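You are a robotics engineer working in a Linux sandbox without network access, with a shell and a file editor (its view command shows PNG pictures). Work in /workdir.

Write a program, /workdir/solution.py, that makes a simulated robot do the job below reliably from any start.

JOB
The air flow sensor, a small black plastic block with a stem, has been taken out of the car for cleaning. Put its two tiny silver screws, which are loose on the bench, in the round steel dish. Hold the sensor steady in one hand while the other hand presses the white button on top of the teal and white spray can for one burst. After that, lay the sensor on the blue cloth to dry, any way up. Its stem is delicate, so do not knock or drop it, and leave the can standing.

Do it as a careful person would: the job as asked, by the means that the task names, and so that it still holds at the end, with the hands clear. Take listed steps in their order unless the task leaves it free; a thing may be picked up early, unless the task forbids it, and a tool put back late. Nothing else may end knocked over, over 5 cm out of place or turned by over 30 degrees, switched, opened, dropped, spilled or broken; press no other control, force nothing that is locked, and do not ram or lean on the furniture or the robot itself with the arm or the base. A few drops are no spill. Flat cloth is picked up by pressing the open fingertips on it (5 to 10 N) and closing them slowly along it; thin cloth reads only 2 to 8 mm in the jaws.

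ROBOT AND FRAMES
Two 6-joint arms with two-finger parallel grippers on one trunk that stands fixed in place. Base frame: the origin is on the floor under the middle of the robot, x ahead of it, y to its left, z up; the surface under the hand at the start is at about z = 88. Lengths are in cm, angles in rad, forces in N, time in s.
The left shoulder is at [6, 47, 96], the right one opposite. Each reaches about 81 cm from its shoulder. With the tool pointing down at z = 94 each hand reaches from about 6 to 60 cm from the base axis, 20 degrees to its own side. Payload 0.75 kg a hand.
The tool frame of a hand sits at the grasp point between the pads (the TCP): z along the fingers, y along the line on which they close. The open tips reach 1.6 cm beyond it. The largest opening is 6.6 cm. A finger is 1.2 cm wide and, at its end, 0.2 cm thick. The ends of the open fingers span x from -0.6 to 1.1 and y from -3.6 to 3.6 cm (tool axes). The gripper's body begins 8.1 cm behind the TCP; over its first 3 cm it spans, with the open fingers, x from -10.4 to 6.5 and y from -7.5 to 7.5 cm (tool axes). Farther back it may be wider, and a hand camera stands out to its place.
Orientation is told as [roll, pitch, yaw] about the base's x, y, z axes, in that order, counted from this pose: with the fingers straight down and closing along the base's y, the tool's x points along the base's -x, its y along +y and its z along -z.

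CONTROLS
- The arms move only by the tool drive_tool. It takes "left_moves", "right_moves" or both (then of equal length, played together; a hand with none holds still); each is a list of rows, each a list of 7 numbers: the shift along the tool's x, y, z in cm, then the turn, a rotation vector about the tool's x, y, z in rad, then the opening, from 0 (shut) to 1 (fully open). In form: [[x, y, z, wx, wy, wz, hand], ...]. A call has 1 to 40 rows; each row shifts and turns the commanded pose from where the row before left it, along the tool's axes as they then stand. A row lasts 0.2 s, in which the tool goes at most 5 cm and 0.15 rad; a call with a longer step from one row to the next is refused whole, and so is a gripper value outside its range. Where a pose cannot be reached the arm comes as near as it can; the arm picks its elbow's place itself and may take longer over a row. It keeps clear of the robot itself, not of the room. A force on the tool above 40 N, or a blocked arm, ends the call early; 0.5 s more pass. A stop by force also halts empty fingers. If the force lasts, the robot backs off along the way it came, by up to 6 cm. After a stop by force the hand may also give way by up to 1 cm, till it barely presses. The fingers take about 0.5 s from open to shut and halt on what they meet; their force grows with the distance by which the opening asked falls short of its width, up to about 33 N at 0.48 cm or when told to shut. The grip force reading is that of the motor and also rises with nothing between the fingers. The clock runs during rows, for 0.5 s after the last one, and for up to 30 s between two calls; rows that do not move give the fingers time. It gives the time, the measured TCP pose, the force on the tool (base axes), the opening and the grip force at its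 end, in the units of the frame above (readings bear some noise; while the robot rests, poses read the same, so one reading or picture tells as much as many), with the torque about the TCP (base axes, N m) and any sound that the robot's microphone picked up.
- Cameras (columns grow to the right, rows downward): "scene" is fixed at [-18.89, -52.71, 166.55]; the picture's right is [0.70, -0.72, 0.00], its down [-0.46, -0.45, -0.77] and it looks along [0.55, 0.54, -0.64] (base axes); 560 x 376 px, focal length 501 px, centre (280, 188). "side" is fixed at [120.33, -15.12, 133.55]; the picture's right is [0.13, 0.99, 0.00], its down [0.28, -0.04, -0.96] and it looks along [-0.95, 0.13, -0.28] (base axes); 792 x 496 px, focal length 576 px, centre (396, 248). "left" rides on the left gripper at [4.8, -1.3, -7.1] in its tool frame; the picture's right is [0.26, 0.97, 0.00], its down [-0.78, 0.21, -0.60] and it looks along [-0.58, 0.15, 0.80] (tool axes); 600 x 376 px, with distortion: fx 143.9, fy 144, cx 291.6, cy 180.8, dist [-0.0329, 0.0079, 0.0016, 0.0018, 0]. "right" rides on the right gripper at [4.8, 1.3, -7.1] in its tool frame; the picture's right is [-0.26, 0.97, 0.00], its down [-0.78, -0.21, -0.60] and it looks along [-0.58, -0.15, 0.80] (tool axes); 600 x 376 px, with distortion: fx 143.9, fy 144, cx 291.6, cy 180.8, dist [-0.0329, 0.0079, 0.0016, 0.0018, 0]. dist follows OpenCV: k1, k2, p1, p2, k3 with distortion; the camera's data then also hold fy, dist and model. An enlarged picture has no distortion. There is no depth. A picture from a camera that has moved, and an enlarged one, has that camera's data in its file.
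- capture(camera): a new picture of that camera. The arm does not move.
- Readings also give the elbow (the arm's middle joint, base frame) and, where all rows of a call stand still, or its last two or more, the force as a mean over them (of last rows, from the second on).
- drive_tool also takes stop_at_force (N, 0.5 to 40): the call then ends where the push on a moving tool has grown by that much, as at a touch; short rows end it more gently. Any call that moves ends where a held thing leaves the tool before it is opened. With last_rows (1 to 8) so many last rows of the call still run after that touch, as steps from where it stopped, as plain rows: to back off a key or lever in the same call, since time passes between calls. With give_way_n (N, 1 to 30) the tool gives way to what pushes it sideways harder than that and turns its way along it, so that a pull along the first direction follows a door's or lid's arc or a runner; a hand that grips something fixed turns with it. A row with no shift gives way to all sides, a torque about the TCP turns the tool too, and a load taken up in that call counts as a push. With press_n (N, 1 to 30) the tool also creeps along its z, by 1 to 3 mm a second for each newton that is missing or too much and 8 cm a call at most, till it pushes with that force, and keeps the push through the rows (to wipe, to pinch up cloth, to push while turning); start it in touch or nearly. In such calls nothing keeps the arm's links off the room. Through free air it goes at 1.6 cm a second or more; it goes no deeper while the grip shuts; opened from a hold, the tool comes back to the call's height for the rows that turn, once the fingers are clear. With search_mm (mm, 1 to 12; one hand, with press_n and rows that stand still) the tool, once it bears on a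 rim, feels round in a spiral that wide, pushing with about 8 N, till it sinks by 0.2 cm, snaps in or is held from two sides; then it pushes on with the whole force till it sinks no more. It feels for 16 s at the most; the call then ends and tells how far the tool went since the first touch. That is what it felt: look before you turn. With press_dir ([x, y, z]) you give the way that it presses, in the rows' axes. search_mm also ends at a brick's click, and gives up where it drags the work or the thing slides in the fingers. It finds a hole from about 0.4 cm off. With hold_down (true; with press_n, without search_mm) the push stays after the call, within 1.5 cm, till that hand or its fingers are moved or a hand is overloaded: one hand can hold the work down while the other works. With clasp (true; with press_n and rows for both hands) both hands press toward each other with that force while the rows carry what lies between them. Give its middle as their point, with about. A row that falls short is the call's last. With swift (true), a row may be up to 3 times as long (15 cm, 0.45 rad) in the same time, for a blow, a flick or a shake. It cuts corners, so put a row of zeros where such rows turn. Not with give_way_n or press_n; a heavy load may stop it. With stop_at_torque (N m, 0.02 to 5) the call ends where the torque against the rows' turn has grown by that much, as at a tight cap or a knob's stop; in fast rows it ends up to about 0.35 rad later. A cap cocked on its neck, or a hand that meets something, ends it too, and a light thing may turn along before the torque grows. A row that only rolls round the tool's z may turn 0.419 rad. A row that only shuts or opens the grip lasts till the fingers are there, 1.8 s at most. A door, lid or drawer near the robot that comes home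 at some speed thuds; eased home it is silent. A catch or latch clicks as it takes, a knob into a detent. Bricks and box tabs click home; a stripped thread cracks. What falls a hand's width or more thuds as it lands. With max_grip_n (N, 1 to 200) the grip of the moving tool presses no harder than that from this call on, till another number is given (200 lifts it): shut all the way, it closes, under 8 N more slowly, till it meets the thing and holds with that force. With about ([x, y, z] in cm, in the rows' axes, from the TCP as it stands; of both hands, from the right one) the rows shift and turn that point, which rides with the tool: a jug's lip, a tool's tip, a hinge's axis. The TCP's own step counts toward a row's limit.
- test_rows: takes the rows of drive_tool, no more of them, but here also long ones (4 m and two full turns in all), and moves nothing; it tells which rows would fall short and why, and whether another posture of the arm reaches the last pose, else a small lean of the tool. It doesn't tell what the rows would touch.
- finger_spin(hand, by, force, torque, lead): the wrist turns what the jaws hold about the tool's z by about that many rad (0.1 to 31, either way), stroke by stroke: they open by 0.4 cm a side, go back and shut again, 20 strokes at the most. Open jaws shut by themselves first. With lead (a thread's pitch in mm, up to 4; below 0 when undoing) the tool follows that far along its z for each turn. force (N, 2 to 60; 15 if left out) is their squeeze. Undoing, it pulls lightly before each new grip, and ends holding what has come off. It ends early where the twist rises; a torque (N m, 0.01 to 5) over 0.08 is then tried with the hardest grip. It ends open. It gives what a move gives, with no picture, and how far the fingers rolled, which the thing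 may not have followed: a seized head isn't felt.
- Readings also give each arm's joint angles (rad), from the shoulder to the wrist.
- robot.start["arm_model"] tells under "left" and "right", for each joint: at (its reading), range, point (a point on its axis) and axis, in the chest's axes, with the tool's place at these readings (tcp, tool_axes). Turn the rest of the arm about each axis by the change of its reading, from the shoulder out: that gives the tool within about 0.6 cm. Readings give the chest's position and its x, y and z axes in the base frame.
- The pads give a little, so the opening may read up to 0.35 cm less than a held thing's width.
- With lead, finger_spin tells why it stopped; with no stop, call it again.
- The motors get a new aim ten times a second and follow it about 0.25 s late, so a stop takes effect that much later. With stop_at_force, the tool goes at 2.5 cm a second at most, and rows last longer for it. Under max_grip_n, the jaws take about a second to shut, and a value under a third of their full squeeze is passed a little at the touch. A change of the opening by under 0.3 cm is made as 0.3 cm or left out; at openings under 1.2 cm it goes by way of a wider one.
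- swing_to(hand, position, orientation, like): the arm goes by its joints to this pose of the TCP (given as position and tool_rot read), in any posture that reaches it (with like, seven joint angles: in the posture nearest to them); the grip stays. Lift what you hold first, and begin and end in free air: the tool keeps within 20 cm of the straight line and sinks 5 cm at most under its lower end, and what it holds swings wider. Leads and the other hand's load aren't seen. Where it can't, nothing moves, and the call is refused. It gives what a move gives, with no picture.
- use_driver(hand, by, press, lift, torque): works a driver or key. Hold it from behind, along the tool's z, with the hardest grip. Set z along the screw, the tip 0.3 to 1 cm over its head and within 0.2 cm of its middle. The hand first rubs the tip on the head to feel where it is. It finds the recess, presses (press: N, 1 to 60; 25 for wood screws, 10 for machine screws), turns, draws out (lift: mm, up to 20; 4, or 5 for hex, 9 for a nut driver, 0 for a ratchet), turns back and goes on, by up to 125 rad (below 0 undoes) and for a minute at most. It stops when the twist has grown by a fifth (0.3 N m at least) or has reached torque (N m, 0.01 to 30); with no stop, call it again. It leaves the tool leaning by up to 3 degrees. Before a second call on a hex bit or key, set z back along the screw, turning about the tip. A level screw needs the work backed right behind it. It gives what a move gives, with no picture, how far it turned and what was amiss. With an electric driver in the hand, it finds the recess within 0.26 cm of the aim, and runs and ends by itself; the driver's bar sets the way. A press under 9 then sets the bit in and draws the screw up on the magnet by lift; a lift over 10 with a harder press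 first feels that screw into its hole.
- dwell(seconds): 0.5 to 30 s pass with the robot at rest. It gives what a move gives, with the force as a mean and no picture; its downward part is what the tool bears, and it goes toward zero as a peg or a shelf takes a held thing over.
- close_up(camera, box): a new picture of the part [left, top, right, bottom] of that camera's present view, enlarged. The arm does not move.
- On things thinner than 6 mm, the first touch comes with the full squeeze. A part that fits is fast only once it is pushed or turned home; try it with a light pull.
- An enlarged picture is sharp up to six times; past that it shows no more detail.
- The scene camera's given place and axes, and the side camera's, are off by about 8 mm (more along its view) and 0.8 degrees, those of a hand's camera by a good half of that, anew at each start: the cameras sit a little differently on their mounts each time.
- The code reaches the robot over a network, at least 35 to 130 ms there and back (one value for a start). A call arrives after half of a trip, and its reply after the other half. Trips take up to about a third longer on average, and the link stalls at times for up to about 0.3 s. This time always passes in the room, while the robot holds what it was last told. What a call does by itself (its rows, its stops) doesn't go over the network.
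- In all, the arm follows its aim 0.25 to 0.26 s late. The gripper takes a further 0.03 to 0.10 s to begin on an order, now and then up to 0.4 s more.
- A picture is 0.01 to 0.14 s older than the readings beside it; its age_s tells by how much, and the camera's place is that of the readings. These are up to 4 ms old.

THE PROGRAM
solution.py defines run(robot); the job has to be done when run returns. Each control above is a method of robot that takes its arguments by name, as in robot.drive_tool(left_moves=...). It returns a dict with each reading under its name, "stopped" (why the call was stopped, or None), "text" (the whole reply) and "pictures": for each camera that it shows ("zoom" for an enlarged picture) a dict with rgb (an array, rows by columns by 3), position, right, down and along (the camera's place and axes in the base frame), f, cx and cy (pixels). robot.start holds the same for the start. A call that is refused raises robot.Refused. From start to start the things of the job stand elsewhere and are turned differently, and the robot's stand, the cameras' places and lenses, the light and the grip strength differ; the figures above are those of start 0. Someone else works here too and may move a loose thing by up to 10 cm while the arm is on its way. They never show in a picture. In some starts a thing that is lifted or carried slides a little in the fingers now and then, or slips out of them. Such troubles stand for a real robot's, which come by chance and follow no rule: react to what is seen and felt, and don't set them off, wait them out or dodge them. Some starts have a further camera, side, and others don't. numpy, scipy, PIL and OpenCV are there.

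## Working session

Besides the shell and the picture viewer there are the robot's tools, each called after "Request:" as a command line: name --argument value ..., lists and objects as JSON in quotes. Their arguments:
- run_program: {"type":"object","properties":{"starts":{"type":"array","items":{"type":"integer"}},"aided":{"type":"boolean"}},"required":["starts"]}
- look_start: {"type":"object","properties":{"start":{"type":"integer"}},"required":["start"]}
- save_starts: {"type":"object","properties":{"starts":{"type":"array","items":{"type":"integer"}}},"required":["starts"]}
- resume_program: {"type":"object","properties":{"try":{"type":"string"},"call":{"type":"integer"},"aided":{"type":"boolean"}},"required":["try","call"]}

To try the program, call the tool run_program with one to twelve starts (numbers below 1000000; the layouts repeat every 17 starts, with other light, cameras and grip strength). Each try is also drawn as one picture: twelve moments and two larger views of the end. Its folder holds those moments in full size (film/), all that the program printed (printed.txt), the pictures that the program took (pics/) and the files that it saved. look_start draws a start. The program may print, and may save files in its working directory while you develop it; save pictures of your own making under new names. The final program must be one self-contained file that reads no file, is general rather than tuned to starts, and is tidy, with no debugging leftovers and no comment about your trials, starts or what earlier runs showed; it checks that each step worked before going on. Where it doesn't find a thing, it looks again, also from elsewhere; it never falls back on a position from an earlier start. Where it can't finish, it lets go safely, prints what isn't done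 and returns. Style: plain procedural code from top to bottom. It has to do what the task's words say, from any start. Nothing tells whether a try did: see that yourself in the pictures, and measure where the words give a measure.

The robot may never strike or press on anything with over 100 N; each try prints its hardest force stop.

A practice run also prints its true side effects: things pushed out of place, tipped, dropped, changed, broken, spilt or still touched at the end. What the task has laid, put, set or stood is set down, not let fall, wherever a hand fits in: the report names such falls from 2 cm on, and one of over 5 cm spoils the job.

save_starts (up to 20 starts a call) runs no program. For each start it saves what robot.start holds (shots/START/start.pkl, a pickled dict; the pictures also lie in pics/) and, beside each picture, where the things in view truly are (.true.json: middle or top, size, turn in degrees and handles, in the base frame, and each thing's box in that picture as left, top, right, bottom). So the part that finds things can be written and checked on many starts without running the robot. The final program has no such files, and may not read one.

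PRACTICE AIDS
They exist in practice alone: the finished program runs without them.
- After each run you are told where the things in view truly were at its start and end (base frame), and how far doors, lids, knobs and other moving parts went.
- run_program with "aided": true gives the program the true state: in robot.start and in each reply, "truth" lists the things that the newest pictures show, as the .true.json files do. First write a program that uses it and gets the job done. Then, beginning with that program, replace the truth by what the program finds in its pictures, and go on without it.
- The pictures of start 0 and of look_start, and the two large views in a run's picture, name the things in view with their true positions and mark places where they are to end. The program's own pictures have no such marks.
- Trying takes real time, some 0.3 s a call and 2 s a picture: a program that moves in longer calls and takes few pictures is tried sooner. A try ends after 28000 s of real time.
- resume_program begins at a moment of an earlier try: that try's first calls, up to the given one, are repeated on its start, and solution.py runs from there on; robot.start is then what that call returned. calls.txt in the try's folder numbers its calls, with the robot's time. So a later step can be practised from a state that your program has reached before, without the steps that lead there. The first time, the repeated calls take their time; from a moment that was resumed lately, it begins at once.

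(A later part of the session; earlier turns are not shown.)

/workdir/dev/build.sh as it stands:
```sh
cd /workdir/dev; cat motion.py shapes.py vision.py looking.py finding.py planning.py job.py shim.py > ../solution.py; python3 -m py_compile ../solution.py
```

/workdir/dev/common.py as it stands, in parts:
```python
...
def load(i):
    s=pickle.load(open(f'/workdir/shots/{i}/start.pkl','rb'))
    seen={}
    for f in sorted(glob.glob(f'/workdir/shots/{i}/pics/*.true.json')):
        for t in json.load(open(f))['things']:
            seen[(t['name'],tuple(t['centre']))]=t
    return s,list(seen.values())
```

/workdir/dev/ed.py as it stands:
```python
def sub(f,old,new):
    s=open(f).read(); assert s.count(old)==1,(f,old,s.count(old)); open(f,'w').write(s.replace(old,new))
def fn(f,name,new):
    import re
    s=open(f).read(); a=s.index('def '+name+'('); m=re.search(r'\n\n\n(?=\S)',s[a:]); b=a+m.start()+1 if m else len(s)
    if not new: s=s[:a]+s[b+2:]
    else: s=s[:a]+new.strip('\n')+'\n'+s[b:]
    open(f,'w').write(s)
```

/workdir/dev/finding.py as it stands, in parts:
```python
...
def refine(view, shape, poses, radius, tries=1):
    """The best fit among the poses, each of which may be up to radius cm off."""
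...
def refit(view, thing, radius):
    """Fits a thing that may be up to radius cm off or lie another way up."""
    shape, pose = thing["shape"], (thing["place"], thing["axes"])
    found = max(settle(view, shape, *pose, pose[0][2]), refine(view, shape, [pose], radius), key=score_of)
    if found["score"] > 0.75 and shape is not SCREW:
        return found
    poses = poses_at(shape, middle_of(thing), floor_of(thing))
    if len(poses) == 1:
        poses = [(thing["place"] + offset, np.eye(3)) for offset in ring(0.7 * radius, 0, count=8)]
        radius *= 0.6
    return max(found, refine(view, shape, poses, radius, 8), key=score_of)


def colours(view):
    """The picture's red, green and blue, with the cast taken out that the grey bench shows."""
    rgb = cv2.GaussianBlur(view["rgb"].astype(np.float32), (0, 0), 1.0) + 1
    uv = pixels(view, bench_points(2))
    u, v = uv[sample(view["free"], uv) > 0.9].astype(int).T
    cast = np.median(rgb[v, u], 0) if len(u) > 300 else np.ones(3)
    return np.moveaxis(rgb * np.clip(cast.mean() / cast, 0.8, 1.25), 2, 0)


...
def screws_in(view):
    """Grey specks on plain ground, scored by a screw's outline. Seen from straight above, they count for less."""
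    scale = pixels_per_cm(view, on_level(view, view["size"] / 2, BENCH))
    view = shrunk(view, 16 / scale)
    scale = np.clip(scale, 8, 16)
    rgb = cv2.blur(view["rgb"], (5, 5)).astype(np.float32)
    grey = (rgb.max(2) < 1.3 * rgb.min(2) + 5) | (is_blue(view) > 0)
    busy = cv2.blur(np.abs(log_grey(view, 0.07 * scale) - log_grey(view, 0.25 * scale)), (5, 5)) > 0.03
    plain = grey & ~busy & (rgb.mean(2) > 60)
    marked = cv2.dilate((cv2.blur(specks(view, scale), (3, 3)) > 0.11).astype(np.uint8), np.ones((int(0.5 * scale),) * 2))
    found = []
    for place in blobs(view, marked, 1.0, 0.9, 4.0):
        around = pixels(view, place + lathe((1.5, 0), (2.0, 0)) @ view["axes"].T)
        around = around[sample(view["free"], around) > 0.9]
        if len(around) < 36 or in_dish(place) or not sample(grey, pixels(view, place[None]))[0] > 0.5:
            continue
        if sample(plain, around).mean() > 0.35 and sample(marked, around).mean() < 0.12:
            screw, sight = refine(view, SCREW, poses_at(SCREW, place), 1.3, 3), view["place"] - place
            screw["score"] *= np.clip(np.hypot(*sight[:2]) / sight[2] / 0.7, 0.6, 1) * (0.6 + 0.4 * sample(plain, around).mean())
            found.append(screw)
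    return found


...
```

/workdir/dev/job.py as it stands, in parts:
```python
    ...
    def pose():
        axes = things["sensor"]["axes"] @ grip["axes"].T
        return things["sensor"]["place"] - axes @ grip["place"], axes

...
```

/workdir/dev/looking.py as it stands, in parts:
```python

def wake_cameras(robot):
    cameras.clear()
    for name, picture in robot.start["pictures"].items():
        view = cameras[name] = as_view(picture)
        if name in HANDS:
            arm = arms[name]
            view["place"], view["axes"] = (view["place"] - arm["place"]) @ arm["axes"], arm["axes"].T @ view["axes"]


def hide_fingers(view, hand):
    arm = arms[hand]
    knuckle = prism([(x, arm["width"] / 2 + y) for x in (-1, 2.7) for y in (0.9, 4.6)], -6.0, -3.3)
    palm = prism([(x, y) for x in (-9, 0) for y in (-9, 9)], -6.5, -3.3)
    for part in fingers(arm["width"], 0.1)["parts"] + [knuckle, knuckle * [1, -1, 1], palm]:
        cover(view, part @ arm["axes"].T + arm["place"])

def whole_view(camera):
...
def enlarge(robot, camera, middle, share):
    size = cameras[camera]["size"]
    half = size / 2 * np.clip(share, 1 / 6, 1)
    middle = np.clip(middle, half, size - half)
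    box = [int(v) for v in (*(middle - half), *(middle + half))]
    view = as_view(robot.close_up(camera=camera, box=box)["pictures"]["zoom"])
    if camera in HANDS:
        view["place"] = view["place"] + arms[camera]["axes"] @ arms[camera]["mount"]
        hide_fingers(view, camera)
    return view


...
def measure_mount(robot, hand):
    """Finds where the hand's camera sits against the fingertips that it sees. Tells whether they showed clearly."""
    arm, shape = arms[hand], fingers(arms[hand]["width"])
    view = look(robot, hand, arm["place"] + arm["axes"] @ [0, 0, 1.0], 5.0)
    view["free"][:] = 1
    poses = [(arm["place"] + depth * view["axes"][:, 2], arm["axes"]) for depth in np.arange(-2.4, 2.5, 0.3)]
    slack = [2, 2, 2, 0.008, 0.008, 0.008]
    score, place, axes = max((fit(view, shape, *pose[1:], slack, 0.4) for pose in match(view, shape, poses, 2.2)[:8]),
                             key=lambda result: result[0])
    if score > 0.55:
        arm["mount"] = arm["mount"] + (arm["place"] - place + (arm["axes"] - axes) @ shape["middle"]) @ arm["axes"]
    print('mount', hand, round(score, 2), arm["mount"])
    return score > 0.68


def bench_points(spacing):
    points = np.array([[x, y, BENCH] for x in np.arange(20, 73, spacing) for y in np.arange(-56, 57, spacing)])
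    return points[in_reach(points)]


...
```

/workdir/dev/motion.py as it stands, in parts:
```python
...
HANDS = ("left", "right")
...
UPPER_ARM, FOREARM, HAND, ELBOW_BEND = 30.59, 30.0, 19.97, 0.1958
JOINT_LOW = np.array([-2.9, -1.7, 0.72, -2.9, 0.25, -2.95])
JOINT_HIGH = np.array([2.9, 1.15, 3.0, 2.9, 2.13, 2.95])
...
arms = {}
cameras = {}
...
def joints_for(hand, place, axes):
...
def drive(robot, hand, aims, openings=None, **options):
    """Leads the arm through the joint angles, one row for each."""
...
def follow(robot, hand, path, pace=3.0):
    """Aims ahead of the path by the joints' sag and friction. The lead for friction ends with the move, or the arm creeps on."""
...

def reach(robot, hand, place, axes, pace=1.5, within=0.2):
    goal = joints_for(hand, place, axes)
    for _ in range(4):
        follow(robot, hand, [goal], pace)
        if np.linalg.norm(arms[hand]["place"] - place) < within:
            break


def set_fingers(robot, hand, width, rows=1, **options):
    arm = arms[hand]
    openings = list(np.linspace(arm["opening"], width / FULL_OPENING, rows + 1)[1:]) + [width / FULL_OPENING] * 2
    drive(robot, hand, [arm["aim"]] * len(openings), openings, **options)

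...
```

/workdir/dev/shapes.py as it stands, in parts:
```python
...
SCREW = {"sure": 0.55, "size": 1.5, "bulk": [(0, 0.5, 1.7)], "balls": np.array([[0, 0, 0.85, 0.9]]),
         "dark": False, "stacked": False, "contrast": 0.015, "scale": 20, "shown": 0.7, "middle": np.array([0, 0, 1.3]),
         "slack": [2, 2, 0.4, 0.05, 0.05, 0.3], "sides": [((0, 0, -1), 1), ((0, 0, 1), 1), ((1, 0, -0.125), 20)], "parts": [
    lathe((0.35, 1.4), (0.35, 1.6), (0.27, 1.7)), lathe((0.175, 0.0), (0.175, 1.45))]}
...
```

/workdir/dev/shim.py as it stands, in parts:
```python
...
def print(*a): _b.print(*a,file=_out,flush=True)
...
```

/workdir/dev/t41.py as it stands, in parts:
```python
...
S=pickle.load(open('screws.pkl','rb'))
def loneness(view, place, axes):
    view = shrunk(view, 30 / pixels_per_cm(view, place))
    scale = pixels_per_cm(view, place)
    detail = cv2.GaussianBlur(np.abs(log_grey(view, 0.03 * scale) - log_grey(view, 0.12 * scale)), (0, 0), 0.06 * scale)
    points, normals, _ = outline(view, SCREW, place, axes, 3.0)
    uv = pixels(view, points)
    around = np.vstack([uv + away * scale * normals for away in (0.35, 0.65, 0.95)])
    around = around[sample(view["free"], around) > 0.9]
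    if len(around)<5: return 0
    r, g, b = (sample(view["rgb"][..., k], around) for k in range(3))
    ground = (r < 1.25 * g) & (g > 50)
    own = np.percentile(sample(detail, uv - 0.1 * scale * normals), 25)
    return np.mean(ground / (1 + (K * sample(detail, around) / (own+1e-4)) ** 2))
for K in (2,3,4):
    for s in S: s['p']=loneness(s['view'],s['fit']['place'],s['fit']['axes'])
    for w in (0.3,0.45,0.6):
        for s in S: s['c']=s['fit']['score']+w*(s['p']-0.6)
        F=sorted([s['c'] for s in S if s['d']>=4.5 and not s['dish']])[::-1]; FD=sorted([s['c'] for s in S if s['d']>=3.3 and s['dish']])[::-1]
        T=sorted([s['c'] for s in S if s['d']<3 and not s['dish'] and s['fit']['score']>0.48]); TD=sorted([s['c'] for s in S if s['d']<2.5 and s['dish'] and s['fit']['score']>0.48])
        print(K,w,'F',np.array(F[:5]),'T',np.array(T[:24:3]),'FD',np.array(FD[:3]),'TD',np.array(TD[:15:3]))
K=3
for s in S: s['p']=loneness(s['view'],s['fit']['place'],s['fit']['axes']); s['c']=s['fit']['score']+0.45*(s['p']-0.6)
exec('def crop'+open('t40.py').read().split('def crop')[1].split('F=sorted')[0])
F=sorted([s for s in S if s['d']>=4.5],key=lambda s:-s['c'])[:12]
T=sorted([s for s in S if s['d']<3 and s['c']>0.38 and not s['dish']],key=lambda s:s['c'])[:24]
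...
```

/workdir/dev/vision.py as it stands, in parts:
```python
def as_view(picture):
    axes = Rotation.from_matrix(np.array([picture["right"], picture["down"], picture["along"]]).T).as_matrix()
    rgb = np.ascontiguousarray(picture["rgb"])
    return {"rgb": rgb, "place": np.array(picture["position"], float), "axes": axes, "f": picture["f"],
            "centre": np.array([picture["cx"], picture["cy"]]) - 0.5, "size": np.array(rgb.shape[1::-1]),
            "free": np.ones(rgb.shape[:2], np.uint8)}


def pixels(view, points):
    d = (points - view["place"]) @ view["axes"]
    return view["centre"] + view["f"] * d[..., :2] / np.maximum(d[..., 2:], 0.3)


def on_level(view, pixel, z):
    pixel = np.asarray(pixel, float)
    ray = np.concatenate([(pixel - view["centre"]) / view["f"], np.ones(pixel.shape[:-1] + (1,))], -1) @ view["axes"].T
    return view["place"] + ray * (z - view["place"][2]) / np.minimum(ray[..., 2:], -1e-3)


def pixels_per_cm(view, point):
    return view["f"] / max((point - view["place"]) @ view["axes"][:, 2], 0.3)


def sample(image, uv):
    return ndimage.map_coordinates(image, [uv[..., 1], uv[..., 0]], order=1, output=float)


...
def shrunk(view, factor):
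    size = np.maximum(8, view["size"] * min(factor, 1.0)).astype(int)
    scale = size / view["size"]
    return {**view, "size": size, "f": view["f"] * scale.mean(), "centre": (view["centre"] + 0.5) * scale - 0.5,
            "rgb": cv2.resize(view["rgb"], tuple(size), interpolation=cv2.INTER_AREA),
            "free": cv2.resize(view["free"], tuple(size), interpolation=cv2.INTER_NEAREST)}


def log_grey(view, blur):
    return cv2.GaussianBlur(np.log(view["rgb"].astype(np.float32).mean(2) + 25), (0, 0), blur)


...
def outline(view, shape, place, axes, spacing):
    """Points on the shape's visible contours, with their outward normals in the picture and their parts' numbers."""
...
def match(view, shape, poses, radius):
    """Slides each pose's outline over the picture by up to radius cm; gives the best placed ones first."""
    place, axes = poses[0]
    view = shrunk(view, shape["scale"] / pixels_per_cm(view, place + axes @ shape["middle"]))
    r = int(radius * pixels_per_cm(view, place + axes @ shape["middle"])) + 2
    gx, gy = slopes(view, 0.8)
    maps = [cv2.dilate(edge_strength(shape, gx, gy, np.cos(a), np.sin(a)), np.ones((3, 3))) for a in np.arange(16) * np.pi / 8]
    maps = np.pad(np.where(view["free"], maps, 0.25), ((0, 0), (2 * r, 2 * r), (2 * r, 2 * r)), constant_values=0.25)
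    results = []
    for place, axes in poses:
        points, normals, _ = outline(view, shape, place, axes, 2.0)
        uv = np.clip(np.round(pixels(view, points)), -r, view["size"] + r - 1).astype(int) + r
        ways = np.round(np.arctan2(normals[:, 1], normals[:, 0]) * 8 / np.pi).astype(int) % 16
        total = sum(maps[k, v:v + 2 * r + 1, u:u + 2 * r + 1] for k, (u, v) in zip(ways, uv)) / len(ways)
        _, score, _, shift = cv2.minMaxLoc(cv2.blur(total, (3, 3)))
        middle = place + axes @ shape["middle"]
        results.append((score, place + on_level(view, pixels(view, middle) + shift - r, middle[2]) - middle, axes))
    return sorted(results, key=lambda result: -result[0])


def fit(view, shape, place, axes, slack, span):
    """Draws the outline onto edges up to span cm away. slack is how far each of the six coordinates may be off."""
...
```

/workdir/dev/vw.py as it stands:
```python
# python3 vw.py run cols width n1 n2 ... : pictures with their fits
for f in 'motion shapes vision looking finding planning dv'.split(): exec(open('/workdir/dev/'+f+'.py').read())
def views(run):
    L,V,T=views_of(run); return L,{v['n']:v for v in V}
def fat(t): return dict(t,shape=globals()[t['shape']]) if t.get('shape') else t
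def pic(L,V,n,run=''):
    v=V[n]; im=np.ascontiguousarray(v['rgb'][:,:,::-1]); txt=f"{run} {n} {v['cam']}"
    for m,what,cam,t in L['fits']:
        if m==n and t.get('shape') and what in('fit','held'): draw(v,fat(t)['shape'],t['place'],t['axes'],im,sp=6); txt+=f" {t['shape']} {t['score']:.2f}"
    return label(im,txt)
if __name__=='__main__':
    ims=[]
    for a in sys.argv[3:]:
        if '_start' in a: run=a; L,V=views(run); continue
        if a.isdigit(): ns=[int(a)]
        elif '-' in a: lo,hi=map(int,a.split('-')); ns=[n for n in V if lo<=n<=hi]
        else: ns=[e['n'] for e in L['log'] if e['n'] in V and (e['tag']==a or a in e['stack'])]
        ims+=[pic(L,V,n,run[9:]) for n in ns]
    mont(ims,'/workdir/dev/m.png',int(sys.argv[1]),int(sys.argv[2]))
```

View /workdir/dev/m.png

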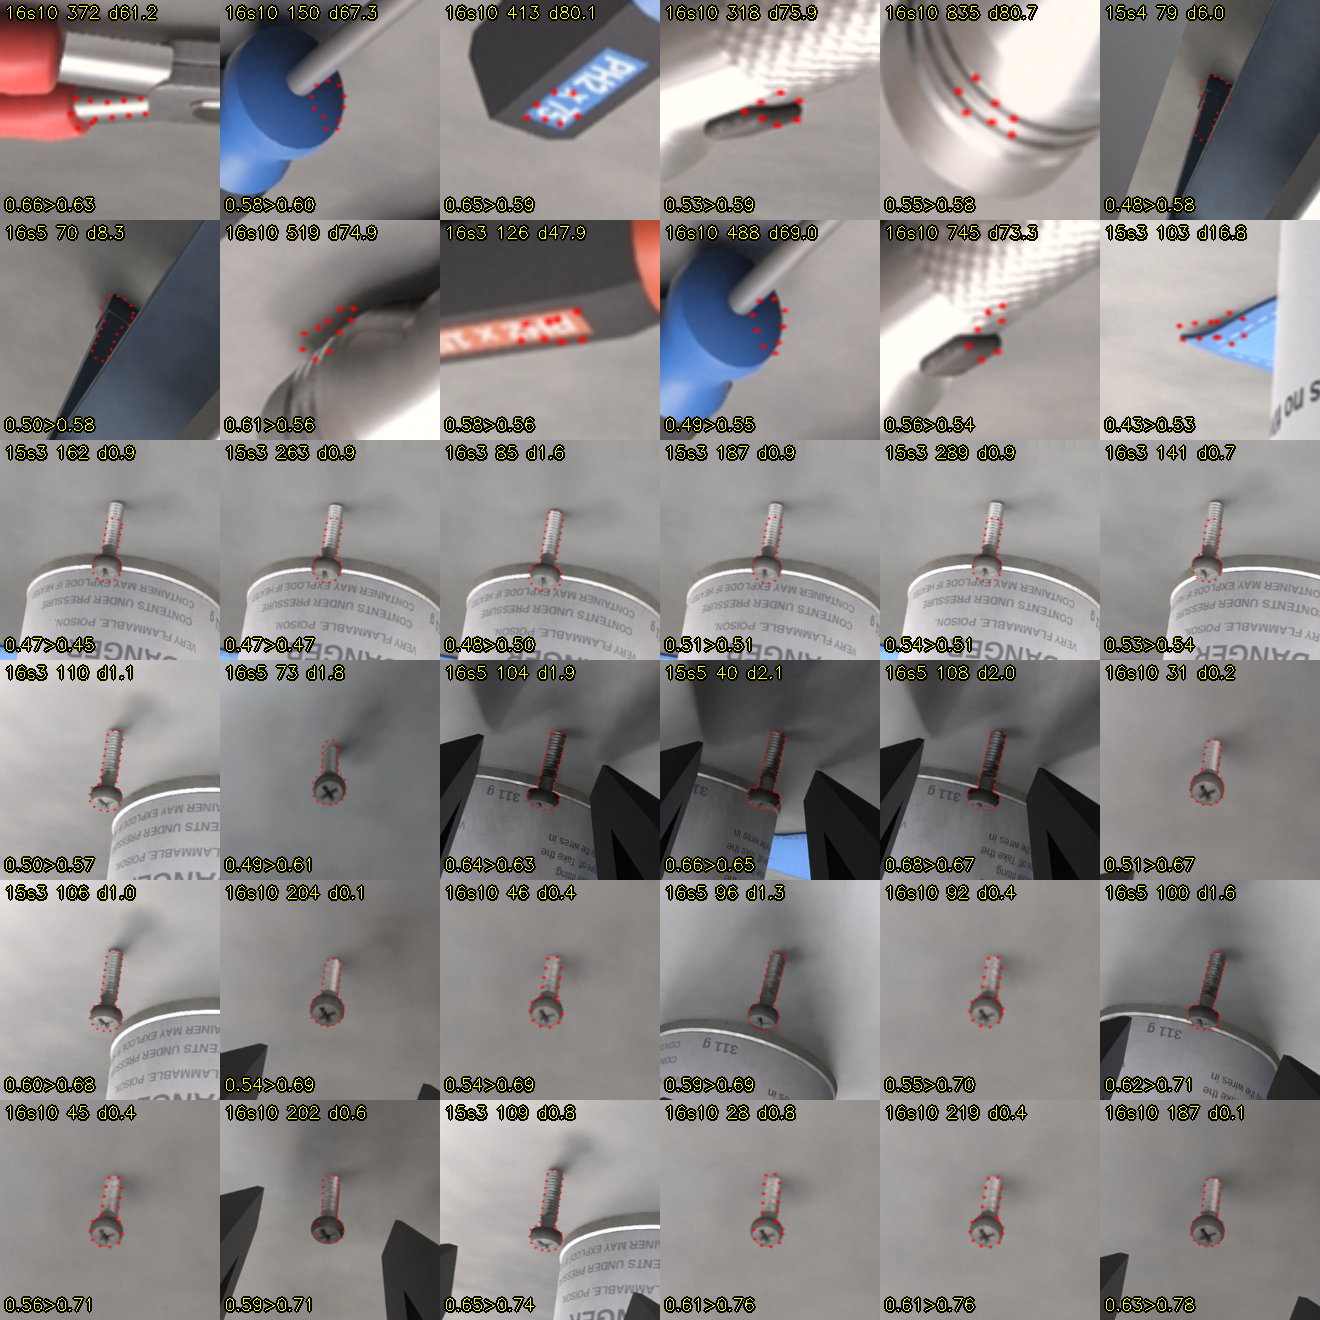

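```bash
cd /workdir/dev; python3 - <<'E'
from ed import *
# motion
sub('motion.py','0.72, -2.9, 0.25, -2.95','0.72, -2.9, 0.1, -2.95')
fn('motion.py','reach','''
def reach(robot, hand, place, axes, pace=1.5, within=0.2):
    """Corrects until the tool is there. If it does not get there it may bear on something, so the push is taken off."""
    arm, goal, sags = arms[hand], joints_for(hand, place, axes), []
    for _ in range(4):
        follow(robot, hand, [goal], pace)
        if np.linalg.norm(arm["place"] - place) < within:
            return
        sags.append(arm["sag"] - goal + arm["q"])
    arm["sag"] = sags[0]
    drive(robot, hand, [arm["q"] + arm["sag"]] * 2)
''')
# vision
sub('vision.py','''        results.append((score, place + on_level(view, pixels(view, middle) + shift - r, middle[2]) - middle, axes))
''','''        sight = middle - view["place"]
        ray = sight + view["axes"][:, :2] @ (np.array(shift) - r) / pixels_per_cm(view, middle)
        stretch = sight[2] / ray[2] if ray[2] < -0.15 * np.linalg.norm(ray) and sight[2] < 0 else 1
        results.append((score, place + stretch * ray - sight, axes))
''')
# looking
fn('looking.py','wake_cameras','''
def wake_cameras(robot):
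    """Notes where each camera sits, and the colour cast that it gives to the grey bench."""
    cameras.clear()
    for name, picture in robot.start["pictures"].items():
        view = cameras[name] = as_view(picture)
        if name in HANDS:
            arm = arms[name]
            view["place"], view["axes"] = (view["place"] - arm["place"]) @ arm["axes"], arm["axes"].T @ view["axes"]
        whole = whole_view(name)
        uv = pixels(whole, bench_points(2))
        u, v = uv[sample(whole["free"], uv) > 0.9].astype(int).T
        cast = np.median(view["rgb"][v, u], 0) + 1 if len(u) > 100 else np.ones(3)
        view["balance"] = np.clip(cast.mean() / cast, 0.7, 1.4)
''')
sub('looking.py','''["pictures"]["zoom"])
''','''["pictures"]["zoom"])
    view["rgb"] = np.clip(view["rgb"] * cameras[camera]["balance"], 0, 255).astype(np.uint8)
''')
sub('looking.py','''    view["free"][:] = 1
    poses = [(arm["place"] + depth * view["axes"][:, 2], arm["axes"]) for depth in np.arange(-2.4, 2.5, 0.3)]
''','''    black = 1.5 * np.percentile(view["rgb"][view["size"][1] // 2:].mean(2), 15) + 14
    view.update(rgb=np.maximum(view["rgb"], min(int(black), 90)), free=np.ones_like(view["free"]))
    poses = [(arm["place"] + depth * view["axes"][:, 2], arm["axes"]) for depth in np.arange(-3, 3.1, 0.3)]
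''')
sub('looking.py','poses, 2.2)[:8]','poses, 2.2)[:12]')
sub('looking.py','return score > 0.68','return score > 0.66')
# finding
fn('finding.py','colours','''
def colours(view):
    return np.moveaxis(cv2.GaussianBlur(view["rgb"].astype(np.float32), (0, 0), 1.0) + 1, 2, 0)
''')
fn('finding.py','settle','''
def loneness(view, place, axes):
    """From 0 to 1, how well a screw in this pose shows as something grey and finely drawn on plain, even ground."""
    view = shrunk(view, 30 / pixels_per_cm(view, place))
    scale = np.clip(pixels_per_cm(view, place), 5, 30)
    points, normals, _ = outline(view, SCREW, place, axes, 3.0)
    inside, *around = (pixels(view, points) + away * scale * normals for away in (-0.1, 0.35, 0.65, 0.95))
    around = np.vstack(around)[sample(view["free"], np.vstack(around)) > 0.9]
    if len(around) < 6:
        return 0.0
    grey, rgb = log_grey(view, 0.03 * scale), colours(view)
    detail = cv2.GaussianBlur(np.abs(grey - log_grey(view, 0.12 * scale)), (0, 0), 0.06 * scale)
    plain = 1 / (1 + (3 * sample(detail, around) / (np.percentile(sample(detail, inside), 25) + 1e-4)) ** 2)
    even = np.abs(sample(grey, around) - np.median(sample(grey, around))) < 0.3
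    return np.mean(plain * even) * np.mean(sample(rgb.max(0) / (rgb.min(0) + 10), inside) < 1.5)


def settle(view, shape, place, axes, height):
    """The thing as fitted from this pose. It counts for less if it has to leave the height given."""
    score, place, axes = fit(view, shape, place, axes, shape["slack"], 3 / shape["scale"])
    if shape is SCREW:
        score += 0.45 * (loneness(view, place, axes) - 0.6) + 0.05 * (axes[2, 2] > 0.7)
    return {"shape": shape, "score": score - 0.03 * (place[2] - height) ** 2, "place": place, "axes": axes}
''')
sub('finding.py','''    return max(found, refine(view, shape, poses, radius, 8), key=score_of)
''','''    other = refine(view, shape, poses, radius, 8)
    return other if other["score"] > found["score"] + 0.03 else found
''')
sub('finding.py','''np.clip(np.hypot(*sight[:2]) / sight[2] / 0.7, 0.6, 1) * (0.6 + 0.4 * sample(plain, around).mean())''','''np.clip(np.hypot(*sight[:2]) / sight[2] / 0.7, 0.6, 1)''')
E
cat t10.py t11.py; cat > t42.py <<'E'
exec(open('/workdir/dev/vw.py').read().split("if __name__")[0])
S=pickle.load(open('screws.pkl','rb'))
for s in S: t=s['fit']; s['c']=t['score']+0.45*(loneness(s['view'],t['place'],t['axes'])-0.6)+0.05*(t['axes'][2,2]>0.7)
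F=sorted([s['c'] for s in S if s['d']>=4.5 and not s['dish']])[::-1]; FD=sorted([s['c'] for s in S if s['d']>=3.3 and s['dish']])[::-1]
T=sorted([s['c'] for s in S if s['d']<3 and not s['dish'] and s['fit']['score']>0.48]); TD=sorted([s['c'] for s in S if s['d']<2.5 and s['dish'] and s['fit']['score']>0.48])
print('F',np.array(F[:8]),'T',np.array(T[:24:2]),'\nFD',np.array(FD[:5]),'TD',np.array(TD[:24:2]))
E
python3 t42.py
```

```text
for f in 'motion shapes vision looking finding dv'.split(): exec(open(f+'.py').read())
for d,_ in SENSOR['sides']: a,l=resting(SENSOR,d); assert np.allclose(a@d/np.linalg.norm(d),-UP),(d,a@d)
from common import load
def rep(F,t):
    F=sorted(F,key=lambda f:-f['score']); g=[f for f in F if np.linalg.norm((f['place']-t)[:2])<4.5]; b=[f for f in F if np.linalg.norm((f['place']-t)[:2])>=4.5]
    return (f"{g[0]['score']:.2f}/{np.linalg.norm((g[0]['place']-t)[:2]):.1f}" if g else '   --   ')+(f"({b[0]['score']:.2f})" if b else '      ')
for kind,fn in (('sensor cleaner can',cans_in),('steel parts dish',dishes_in),('shop cloth',cloths_in),('air flow sensor',sensors_in)):
    if kind[:5] not in sys.argv[1:] and len(sys.argv)>1: continue
    print(kind); t0=time.time()
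    for run in SURVEY:
        L,V,T=views_of(run,['wide']); t=np.array(T[kind][0]['centre'])
        print(run[9:],' '.join(rep(fn(v),t) for v in [cameras['scene'],cameras['side']]+V))
    print(time.time()-t0)
for f in 'motion shapes vision looking finding dv'.split(): exec(open(f+'.py').read())
def crop(v,f,half,txt):
    im=draw(v,f['shape'],f['place'],f['axes'],sp=5); c=pixels(v,middle_of(f)); r=int(half*pixels_per_cm(v,middle_of(f)))+2
    raw=cv2.getRectSubPix(np.ascontiguousarray(v['rgb'][:,:,::-1]),(2*r,2*r),tuple(map(float,c))); im=cv2.resize(raw,(160,160),interpolation=cv2.INTER_CUBIC)
    for u in pixels(v,outline(v,f['shape'],f['place'],f['axes'],r/12)[0]): cv2.circle(im,tuple((((u-c)*80/r+79.5)*16).astype(int)),6,(0,0,255),-1,cv2.LINE_AA,4)
    cv2.putText(im,txt,(2,12),0,0.42,(0,255,255),1); return im
if __name__=='__main__':
  good=[];bad=[];t0=time.time()
  for run in (SURVEY+['008_start21','008_start33'])[int(sys.argv[1])::2]:
    L,V,T=views_of(run,['tile']); S=np.array([t['centre'] for t in T['cross-head screw']]); out=[[] for _ in S]; fb=[]
    things.clear()
    for v in V:
        for f in screws_in(v):
            d=np.linalg.norm((S-f['place'])[:,:2],axis=1); st='S' if f['axes'][2,2]>.8 else 'L'; txt=f"{run[9:]} {v['cam'][:2]}{v['n']} {st} {f['score']:.2f}"
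            if d.min()<(3.3 if v['cam'] not in HANDS else 4.2): out[d.argmin()].append(f"{v['cam'][:2]}{st}{f['score']:.2f}"[:].replace('0.','')); good.append((f['score'],crop(v,f,2,txt)))
            else: fb.append(f['score']); bad.append((f['score'],crop(v,f,2,txt)))
    print(run[9:],' | '.join(' '.join(o) for o in out),'|| false',len(fb),np.sort(fb)[::-1][:5])
  print(time.time()-t0)
  good.sort(key=lambda x:x[0]); bad.sort(key=lambda x:-x[0])
  mont([g[1] for g in good[:24]]+[g[1] for g in bad[:48]],f'm{sys.argv[1]}.png',12,160,160)
F [0.61 0.54 0.53 0.53 0.51 0.51 0.5  0.5 ] T [0.34 0.51 0.62 0.68 0.71 0.72 0.74 0.74 0.76 0.76 0.8  0.83] 
FD [0.5  0.46 0.44 0.41 0.39] TD [0.42 0.47 0.49 0.53 0.56 0.59 0.61 0.63 0.65 0.68 0.68 0.69]
```

```bash
cd /workdir/dev && wc -l *.py | tail -80 && cat build.sh && cat motion.py
```

```text
    12 calls.py
     8 common.py
    26 dv.py
     8 ed.py
    66 exp1.py
    44 exp2.py
    11 exp3.py
    18 exp4.py
    16 exp5.py
    12 exp6.py
    25 exphead.py
   188 finding.py
    15 jan.py
   458 job.py
    28 kin.py
    57 lib0.py
    93 looking.py
    14 mont.py
   274 motion.py
    28 overlay.py
   175 planning.py
    20 rep.py
     7 rest.py
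    14 sens0.py
    64 sensfit.py
    55 shapes.py
    41 shim.py
    13 t1.py
    13 t10.py
    20 t11.py
    24 t12.py
     8 t13.py
    10 t14.py
    20 t15.py
    15 t16.py
    35 t17.py
    13 t18.py
     5 t19.py
    15 t2.py
    15 t20.py
     6 t21.py
    11 t22.py
    18 t23.py
     6 t24.py
     9 t25.py
     4 t26.py
    10 t27.py
    14 t28.py
    12 t29.py
    31 t3.py
    12 t30.py
    13 t31.py
    13 t32.py
    14 t33.py
    22 t34.py
    37 t35.py
    12 t36.py
    17 t37.py
    14 t38.py
    24 t39.py
    17 t4.py
    11 t40.py
    28 t41.py
     6 t42.py
    15 t5.py
    31 t6.py
    14 t7.py
    19 t8.py
    32 t9.py
    38 truepose.py
   144 vision.py
    68 vision_old.py
    19 vw.py
  2724 total
cd /workdir/dev; cat motion.py shapes.py vision.py looking.py finding.py planning.py job.py shim.py > ../solution.py; python3 -m py_compile ../solution.py
import numpy as np
import cv2
from scipy import ndimage
from scipy.spatial.transform import Rotation

BENCH, CLUTTER = 88.0, 2.0
HANDS = ("left", "right")
MIRROR = {"left": -1, "right": 1}
UPPER_ARM, FOREARM, HAND, ELBOW_BEND = 30.59, 30.0, 19.97, 0.1958
JOINT_LOW = np.array([-2.9, -1.7, 0.72, -2.9, 0.1, -2.95])
JOINT_HIGH = np.array([2.9, 1.15, 3.0, 2.9, 2.13, 2.95])
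JOINT_FRICTION = np.array([0.003, 0.019, 0.009, 0.005, 0.005, 0.005])
FULL_OPENING, TIP, PAD = 6.6, 1.6, 0.25
DOWN = np.diag([-1.0, 1.0, -1.0])
UP = np.array([0.0, 0.0, 1.0])
DISH_FLOOR, DISH_RIM, DISH_RADIUS = 1.35, 4.2, 7.5
arms = {}
cameras = {}
things = {}
tried = []


class Setback(Exception):
    """A step did not go as planned."""


def turn_x(a):
    return np.array([[1, 0, 0], [0, np.cos(a), -np.sin(a)], [0, np.sin(a), np.cos(a)]])


def turn_y(a):
    return np.array([[np.cos(a), 0, np.sin(a)], [0, 1, 0], [-np.sin(a), 0, np.cos(a)]])


def turn_z(a):
    return np.array([[np.cos(a), -np.sin(a), 0], [np.sin(a), np.cos(a), 0], [0, 0, 1]])


def turn_by(vector):
    return Rotation.from_rotvec(vector).as_matrix()


def turn_between(a, b):
    return Rotation.from_matrix(a.T @ b).as_rotvec()


def pointing(heading, tilt):
    return turn_z(heading) @ turn_y(-tilt) @ DOWN


def other_hand(hand):
    return HANDS[1 - HANDS.index(hand)]


def middle_of(thing):
    return thing["place"] + thing["axes"] @ thing["shape"]["middle"]


def shoulder(hand):
    return np.array([6.0, -47.0 * MIRROR[hand], 96.0])


def heading_to(hand, point):
    return np.arctan2(point[1] - shoulder(hand)[1], point[0] - shoulder(hand)[0])


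def links(hand, q):
    s = MIRROR[hand]
    waist = turn_z(s * q[0])
    elbow = shoulder(hand) + UPPER_ARM * (waist @ turn_y(q[1] + ELBOW_BEND))[:, 2]
    forearm = waist @ turn_y(q[1] + q[2])
    wrist = elbow + FOREARM * forearm[:, 2]
    axes = forearm @ turn_z(s * q[3]) @ turn_y(q[4]) @ turn_z(s * q[5])
    return elbow, wrist, wrist + HAND * axes[:, 2], axes


def tool_pose(hand, q):
    return links(hand, q)[2:]


def joints_for(hand, place, axes):
    s = MIRROR[hand]
    d = place - HAND * axes[:, 2] - shoulder(hand)
    c = (d @ d - UPPER_ARM ** 2 - FOREARM ** 2) / (2 * UPPER_ARM * FOREARM)
    bend = np.arccos(np.clip(c, -1, 1))
    lean = np.arctan2(np.hypot(d[0], d[1]), d[2]) - np.arctan2(FOREARM * np.sin(bend), UPPER_ARM + FOREARM * np.cos(bend))
    heading = np.arctan2(d[1], d[0])
    m = (turn_z(heading) @ turn_y(lean + bend)).T @ axes
    return np.array([s * heading, lean - ELBOW_BEND, bend + ELBOW_BEND, s * np.arctan2(m[1, 2], m[0, 2]),
                     np.arccos(np.clip(m[2, 2], -1, 1)), s * np.arctan2(m[2, 1], -m[2, 0])])


def joint_room(q):
    return min((q - JOINT_LOW).min(), (JOINT_HIGH - q).min())


FINGER_TIP = np.array([[0.75, 0.05, TIP], [-0.25, 0.05, TIP], [0.75, 0.22, TIP], [-0.25, 0.22, TIP]])
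FINGER_ROOT = np.array([[0.55, 0.08, -4.4], [-2.35, 0.6, -4.4], [2.0, 2.74, -4.4], [-1.6, 2.79, -4.4]])
FINGER_BALLS = np.vstack([np.c_[np.linspace(FINGER_TIP, FINGER_ROOT, 7).reshape(-1, 3), np.full(28, 0.2)],
                          [[1.0, 1.7, -5.5, 1.6], [-0.6, 1.7, -5.5, 1.6]]])
BODY_BALLS = np.array([[0, y, -8.3, 2.7] for y in (-5.4, -2.7, 0, 2.7, 5.4)]
                      + [[4.8, 0, -9.3, 2.3], [-7.0, 0, -11.6, 2.8], [-9.0, 0, -10.6, 2.8],
                         [0, 0, -12.5, 3.6], [0, 0, -16, 4.2], [0, 0, -20, 4.0]])


def arm_balls(hand, q, width):
    """Balls that fill the arm: centres, radii, and which of them belong to the fingers and their load."""
    elbow, wrist, place, axes = links(hand, q)
    finger = FINGER_BALLS + [0, width / 2, 0, 0]
    balls = [finger, finger * [1, -1, 1, 1]]
    held = arms[hand]["held"]
    if held:
        balls.append(np.c_[held["shape"]["balls"][:, :3] @ held["axes"].T + held["place"], held["shape"]["balls"][:, 3]])
    tool = np.vstack(balls + [BODY_BALLS])
    forearm = wrist + np.linspace(0.15, 1, 7)[:, None] * (elbow - wrist)
    radii = np.r_[tool[:, 3], np.full(7, 4.0)]
    return np.vstack([tool[:, :3] @ axes.T + place, forearm]), radii, np.arange(len(radii)) < len(tool) - len(BODY_BALLS)


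def clearance(hand, q, width, touching=None):
    """The least gap to the known things and the other arm. Unless the hand is to touch something, it also stays over low clutter."""
    points, radii, fingers = arm_balls(hand, q, width)
    heights = points[:, 2] - arms[hand]["level"]
    gaps = [np.where(fingers, np.inf, heights) if touching else heights - (CLUTTER if "can" in things else BUTTON_TOP)]
    for name, thing in things.items():
        if name != touching and "shape" in thing:
            r = np.hypot(*(points - middle_of(thing))[:, :2].T)
            gaps += [np.hypot(np.maximum(0, np.maximum(r - outer, inner - r)), np.maximum(0, heights - top))
                     for inner, outer, top in thing["shape"]["bulk"]]
    other = other_hand(hand)
    there, sizes, _ = arm_balls(other, arms[other]["q"], arms[other]["width"])
    gaps.append((np.linalg.norm(points[:, None] - there, axis=2) - sizes).min(1) - 1.0)
    return (np.min(gaps, 0) - radii).min()


def roominess(hand, place, axes, back, width, touching=None, least=0.6):
    """How well a pose suits the arm, together with the way to it from place + back."""
    path = [joints_for(hand, place + share * back, axes) for share in (0, 0.5, 1)]
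    room = min(joint_room(q) for q in path)
    gap = min(clearance(hand, q, width, touching) for q in path) if room > 0 else 0
    if gap < least:
        return -np.inf
    return 3 * np.log(min(gap, least + 3.5)) + 5 * min(room, 0.35) - 0.4 * abs(path[0][3]) - 0.3 * abs(path[0][5])


def best_of(options, what):
    """The rest of the option whose first entry is highest."""
    best = max(options, key=lambda option: option[0], default=[-np.inf])
    if best[0] == -np.inf:
        raise Setback(f"no room to {what}")
    return best[1:]


def note(reply):
    for hand in HANDS:
        arm = arms[hand]
        arm["q"] = np.array(reply[hand + "_joint angles"])[[0, 1, 3, 4, 5, 6]]
        arm["place"] = np.array(reply[hand + "_position"])
        arm["axes"] = Rotation.from_euler("xyz", reply[hand + "_tool_rot"]).as_matrix() @ DOWN
        arm["width"] = reply[hand + "_gripper_width"]


def wake_arms(robot):
    for hand in HANDS:
        arms[hand] = {"sag": np.array([0, -0.01, 0, 0, 0, 0.0]), "opening": 1.0, "mount": np.zeros(3),
                      "level": BENCH, "held": None, "clicked": False}
    note(robot.start)
    for hand in HANDS:
        arms[hand]["aim"] = arms[hand]["home"] = joints_for(hand, arms[hand]["place"], arms[hand]["axes"])


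def drive(robot, hand, aims, openings=None, **options):
    """Leads the arm through the joint angles, one row for each."""
    arm = arms[hand]
    openings = [arm["opening"]] * len(aims) if openings is None else openings
    for first in range(0, len(aims), 40):
        poses = [tool_pose(hand, q) for q in [arm["aim"], *aims[first:first + 40]]]
        rows = [[float(v) for v in (*(r0.T @ (p1 - p0)), *turn_between(r0, r1), opening)]
                for (p0, r0), (p1, r1), opening in zip(poses, poses[1:], openings[first:])]
        reply = robot.drive_tool(**{hand + "_moves": rows}, **options)
        note(reply)
        arm["aim"], arm["opening"] = aims[first + len(rows) - 1], rows[-1][6]
        arm["clicked"] |= "click" in reply["text"]
        if reply["stopped"]:
            arm["aim"] = arm["q"] + arm["sag"]
            raise Setback(f"the {hand} arm was stopped: {reply['stopped']}")


def steps_between(hand, q0, q1, pace):
    poses = [tool_pose(hand, q) for q in np.linspace(q0, q1, 7)]
    shift = max(np.linalg.norm(b[0] - a[0]) for a, b in zip(poses, poses[1:]))
    turn = max(np.linalg.norm(turn_between(a[1], b[1])) for a, b in zip(poses, poses[1:]))
    count = int(np.ceil(6 * max(shift / pace, turn / min(0.12, 0.06 * pace), 1e-3)))
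    return list(np.linspace(q0, q1, count + 1)[1:])


def follow(robot, hand, path, pace=3.0):
    """Aims ahead of the path by the joints' sag and friction. The lead for friction ends with the move, or the arm creeps on."""
    arm = arms[hand]
    aims, q = [arm["aim"]], arm["q"]
    for goal in path:
        way = np.sign(goal - q) * (np.abs(goal - q) > 0.002)
        lead = arm["sag"] + way * JOINT_FRICTION
        aims += steps_between(hand, aims[-1], q + lead, 3.0)
        aims += steps_between(hand, aims[-1], goal + lead, pace)
        q = goal
    drive(robot, hand, aims[1:] + [aims[-1], q + arm["sag"]])
    arm["sag"] = arm["sag"] + q - arm["q"]


def reach(robot, hand, place, axes, pace=1.5, within=0.2):
    """Corrects until the tool is there. If it does not get there it may bear on something, so the push is taken off."""
    arm, goal, sags = arms[hand], joints_for(hand, place, axes), []
    for _ in range(4):
        follow(robot, hand, [goal], pace)
        if np.linalg.norm(arm["place"] - place) < within:
            return
        sags.append(arm["sag"] - goal + arm["q"])
    arm["sag"] = sags[0]
    drive(robot, hand, [arm["q"] + arm["sag"]] * 2)


def set_fingers(robot, hand, width, rows=1, **options):
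    arm = arms[hand]
    openings = list(np.linspace(arm["opening"], width / FULL_OPENING, rows + 1)[1:]) + [width / FULL_OPENING] * 2
    drive(robot, hand, [arm["aim"]] * len(openings), openings, **options)


def sink(robot, hand, depths):
    """Lowers the tool step by step. After each, tells how far it lags behind."""
    arm, lag = arms[hand], 0.0
    place, axes = tool_pose(hand, arm["q"])
    height, friction = arm["place"][2], JOINT_FRICTION * np.sign(joints_for(hand, place - UP, axes) - arm["q"])
    for asked in depths:
        lead = arm["sag"] + friction * np.clip(1.2 - lag / 4, 0, 1)
        drive(robot, hand, [joints_for(hand, place - asked * UP, axes) + lead] * 2)
        lag = arm["place"][2] - height + asked
        yield lag


def shift(robot, hand, by, pace=1.5):
    place, axes = tool_pose(hand, arms[hand]["q"])
    goal = joints_for(hand, place + by, axes)
    follow(robot, hand, [np.clip(goal, JOINT_LOW - 0.05, JOINT_HIGH + 0.02)], pace)


def path_clearance(hand, path, width):
    return min(clearance(hand, q, width) for a, b in zip(path, path[1:])
               for q in np.linspace(a, b, int(np.abs(b - a)[:5].max() / 0.04 + abs(b - a)[5] / 0.2) + 2))


def travel(robot, hand, goal):
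    """Goes to the joint angles through free air, over and round what is in the way."""
    arm = arms[hand]
    start, width = arm["q"], arm["width"]
    wanted = min(3.5, clearance(hand, start, width) - 0.3, clearance(hand, goal, width) - 0.3)
    paths = [[start, goal]]
    for lift, back in [(lift, back) for lift in (0, 4, 9, 15, 22, 30) for back in (0, 8, 16)][1:]:
        raised = []
        for q in (start, goal):
            place, axes = tool_pose(hand, q)
            place = place + turn_z(heading_to(hand, place)) @ [-back, 0, lift]
            raised.append(np.clip(joints_for(hand, place, axes), JOINT_LOW, JOINT_HIGH))
        paths += [[start, raised[1], goal], [start, raised[0], goal], [start, *raised, goal]]
    for path in paths:
        if path_clearance(hand, path, width) >= wanted:
            return follow(robot, hand, path[1:], 2.0 if arm["held"] else 3.0)
    raise Setback(f"no clear way for the {hand} arm")


def park(robot, hand):
    arm = arms[hand]
    if np.abs(arm["q"] - arm["home"]).max() > 0.15:
        travel(robot, hand, arm["home"])
```

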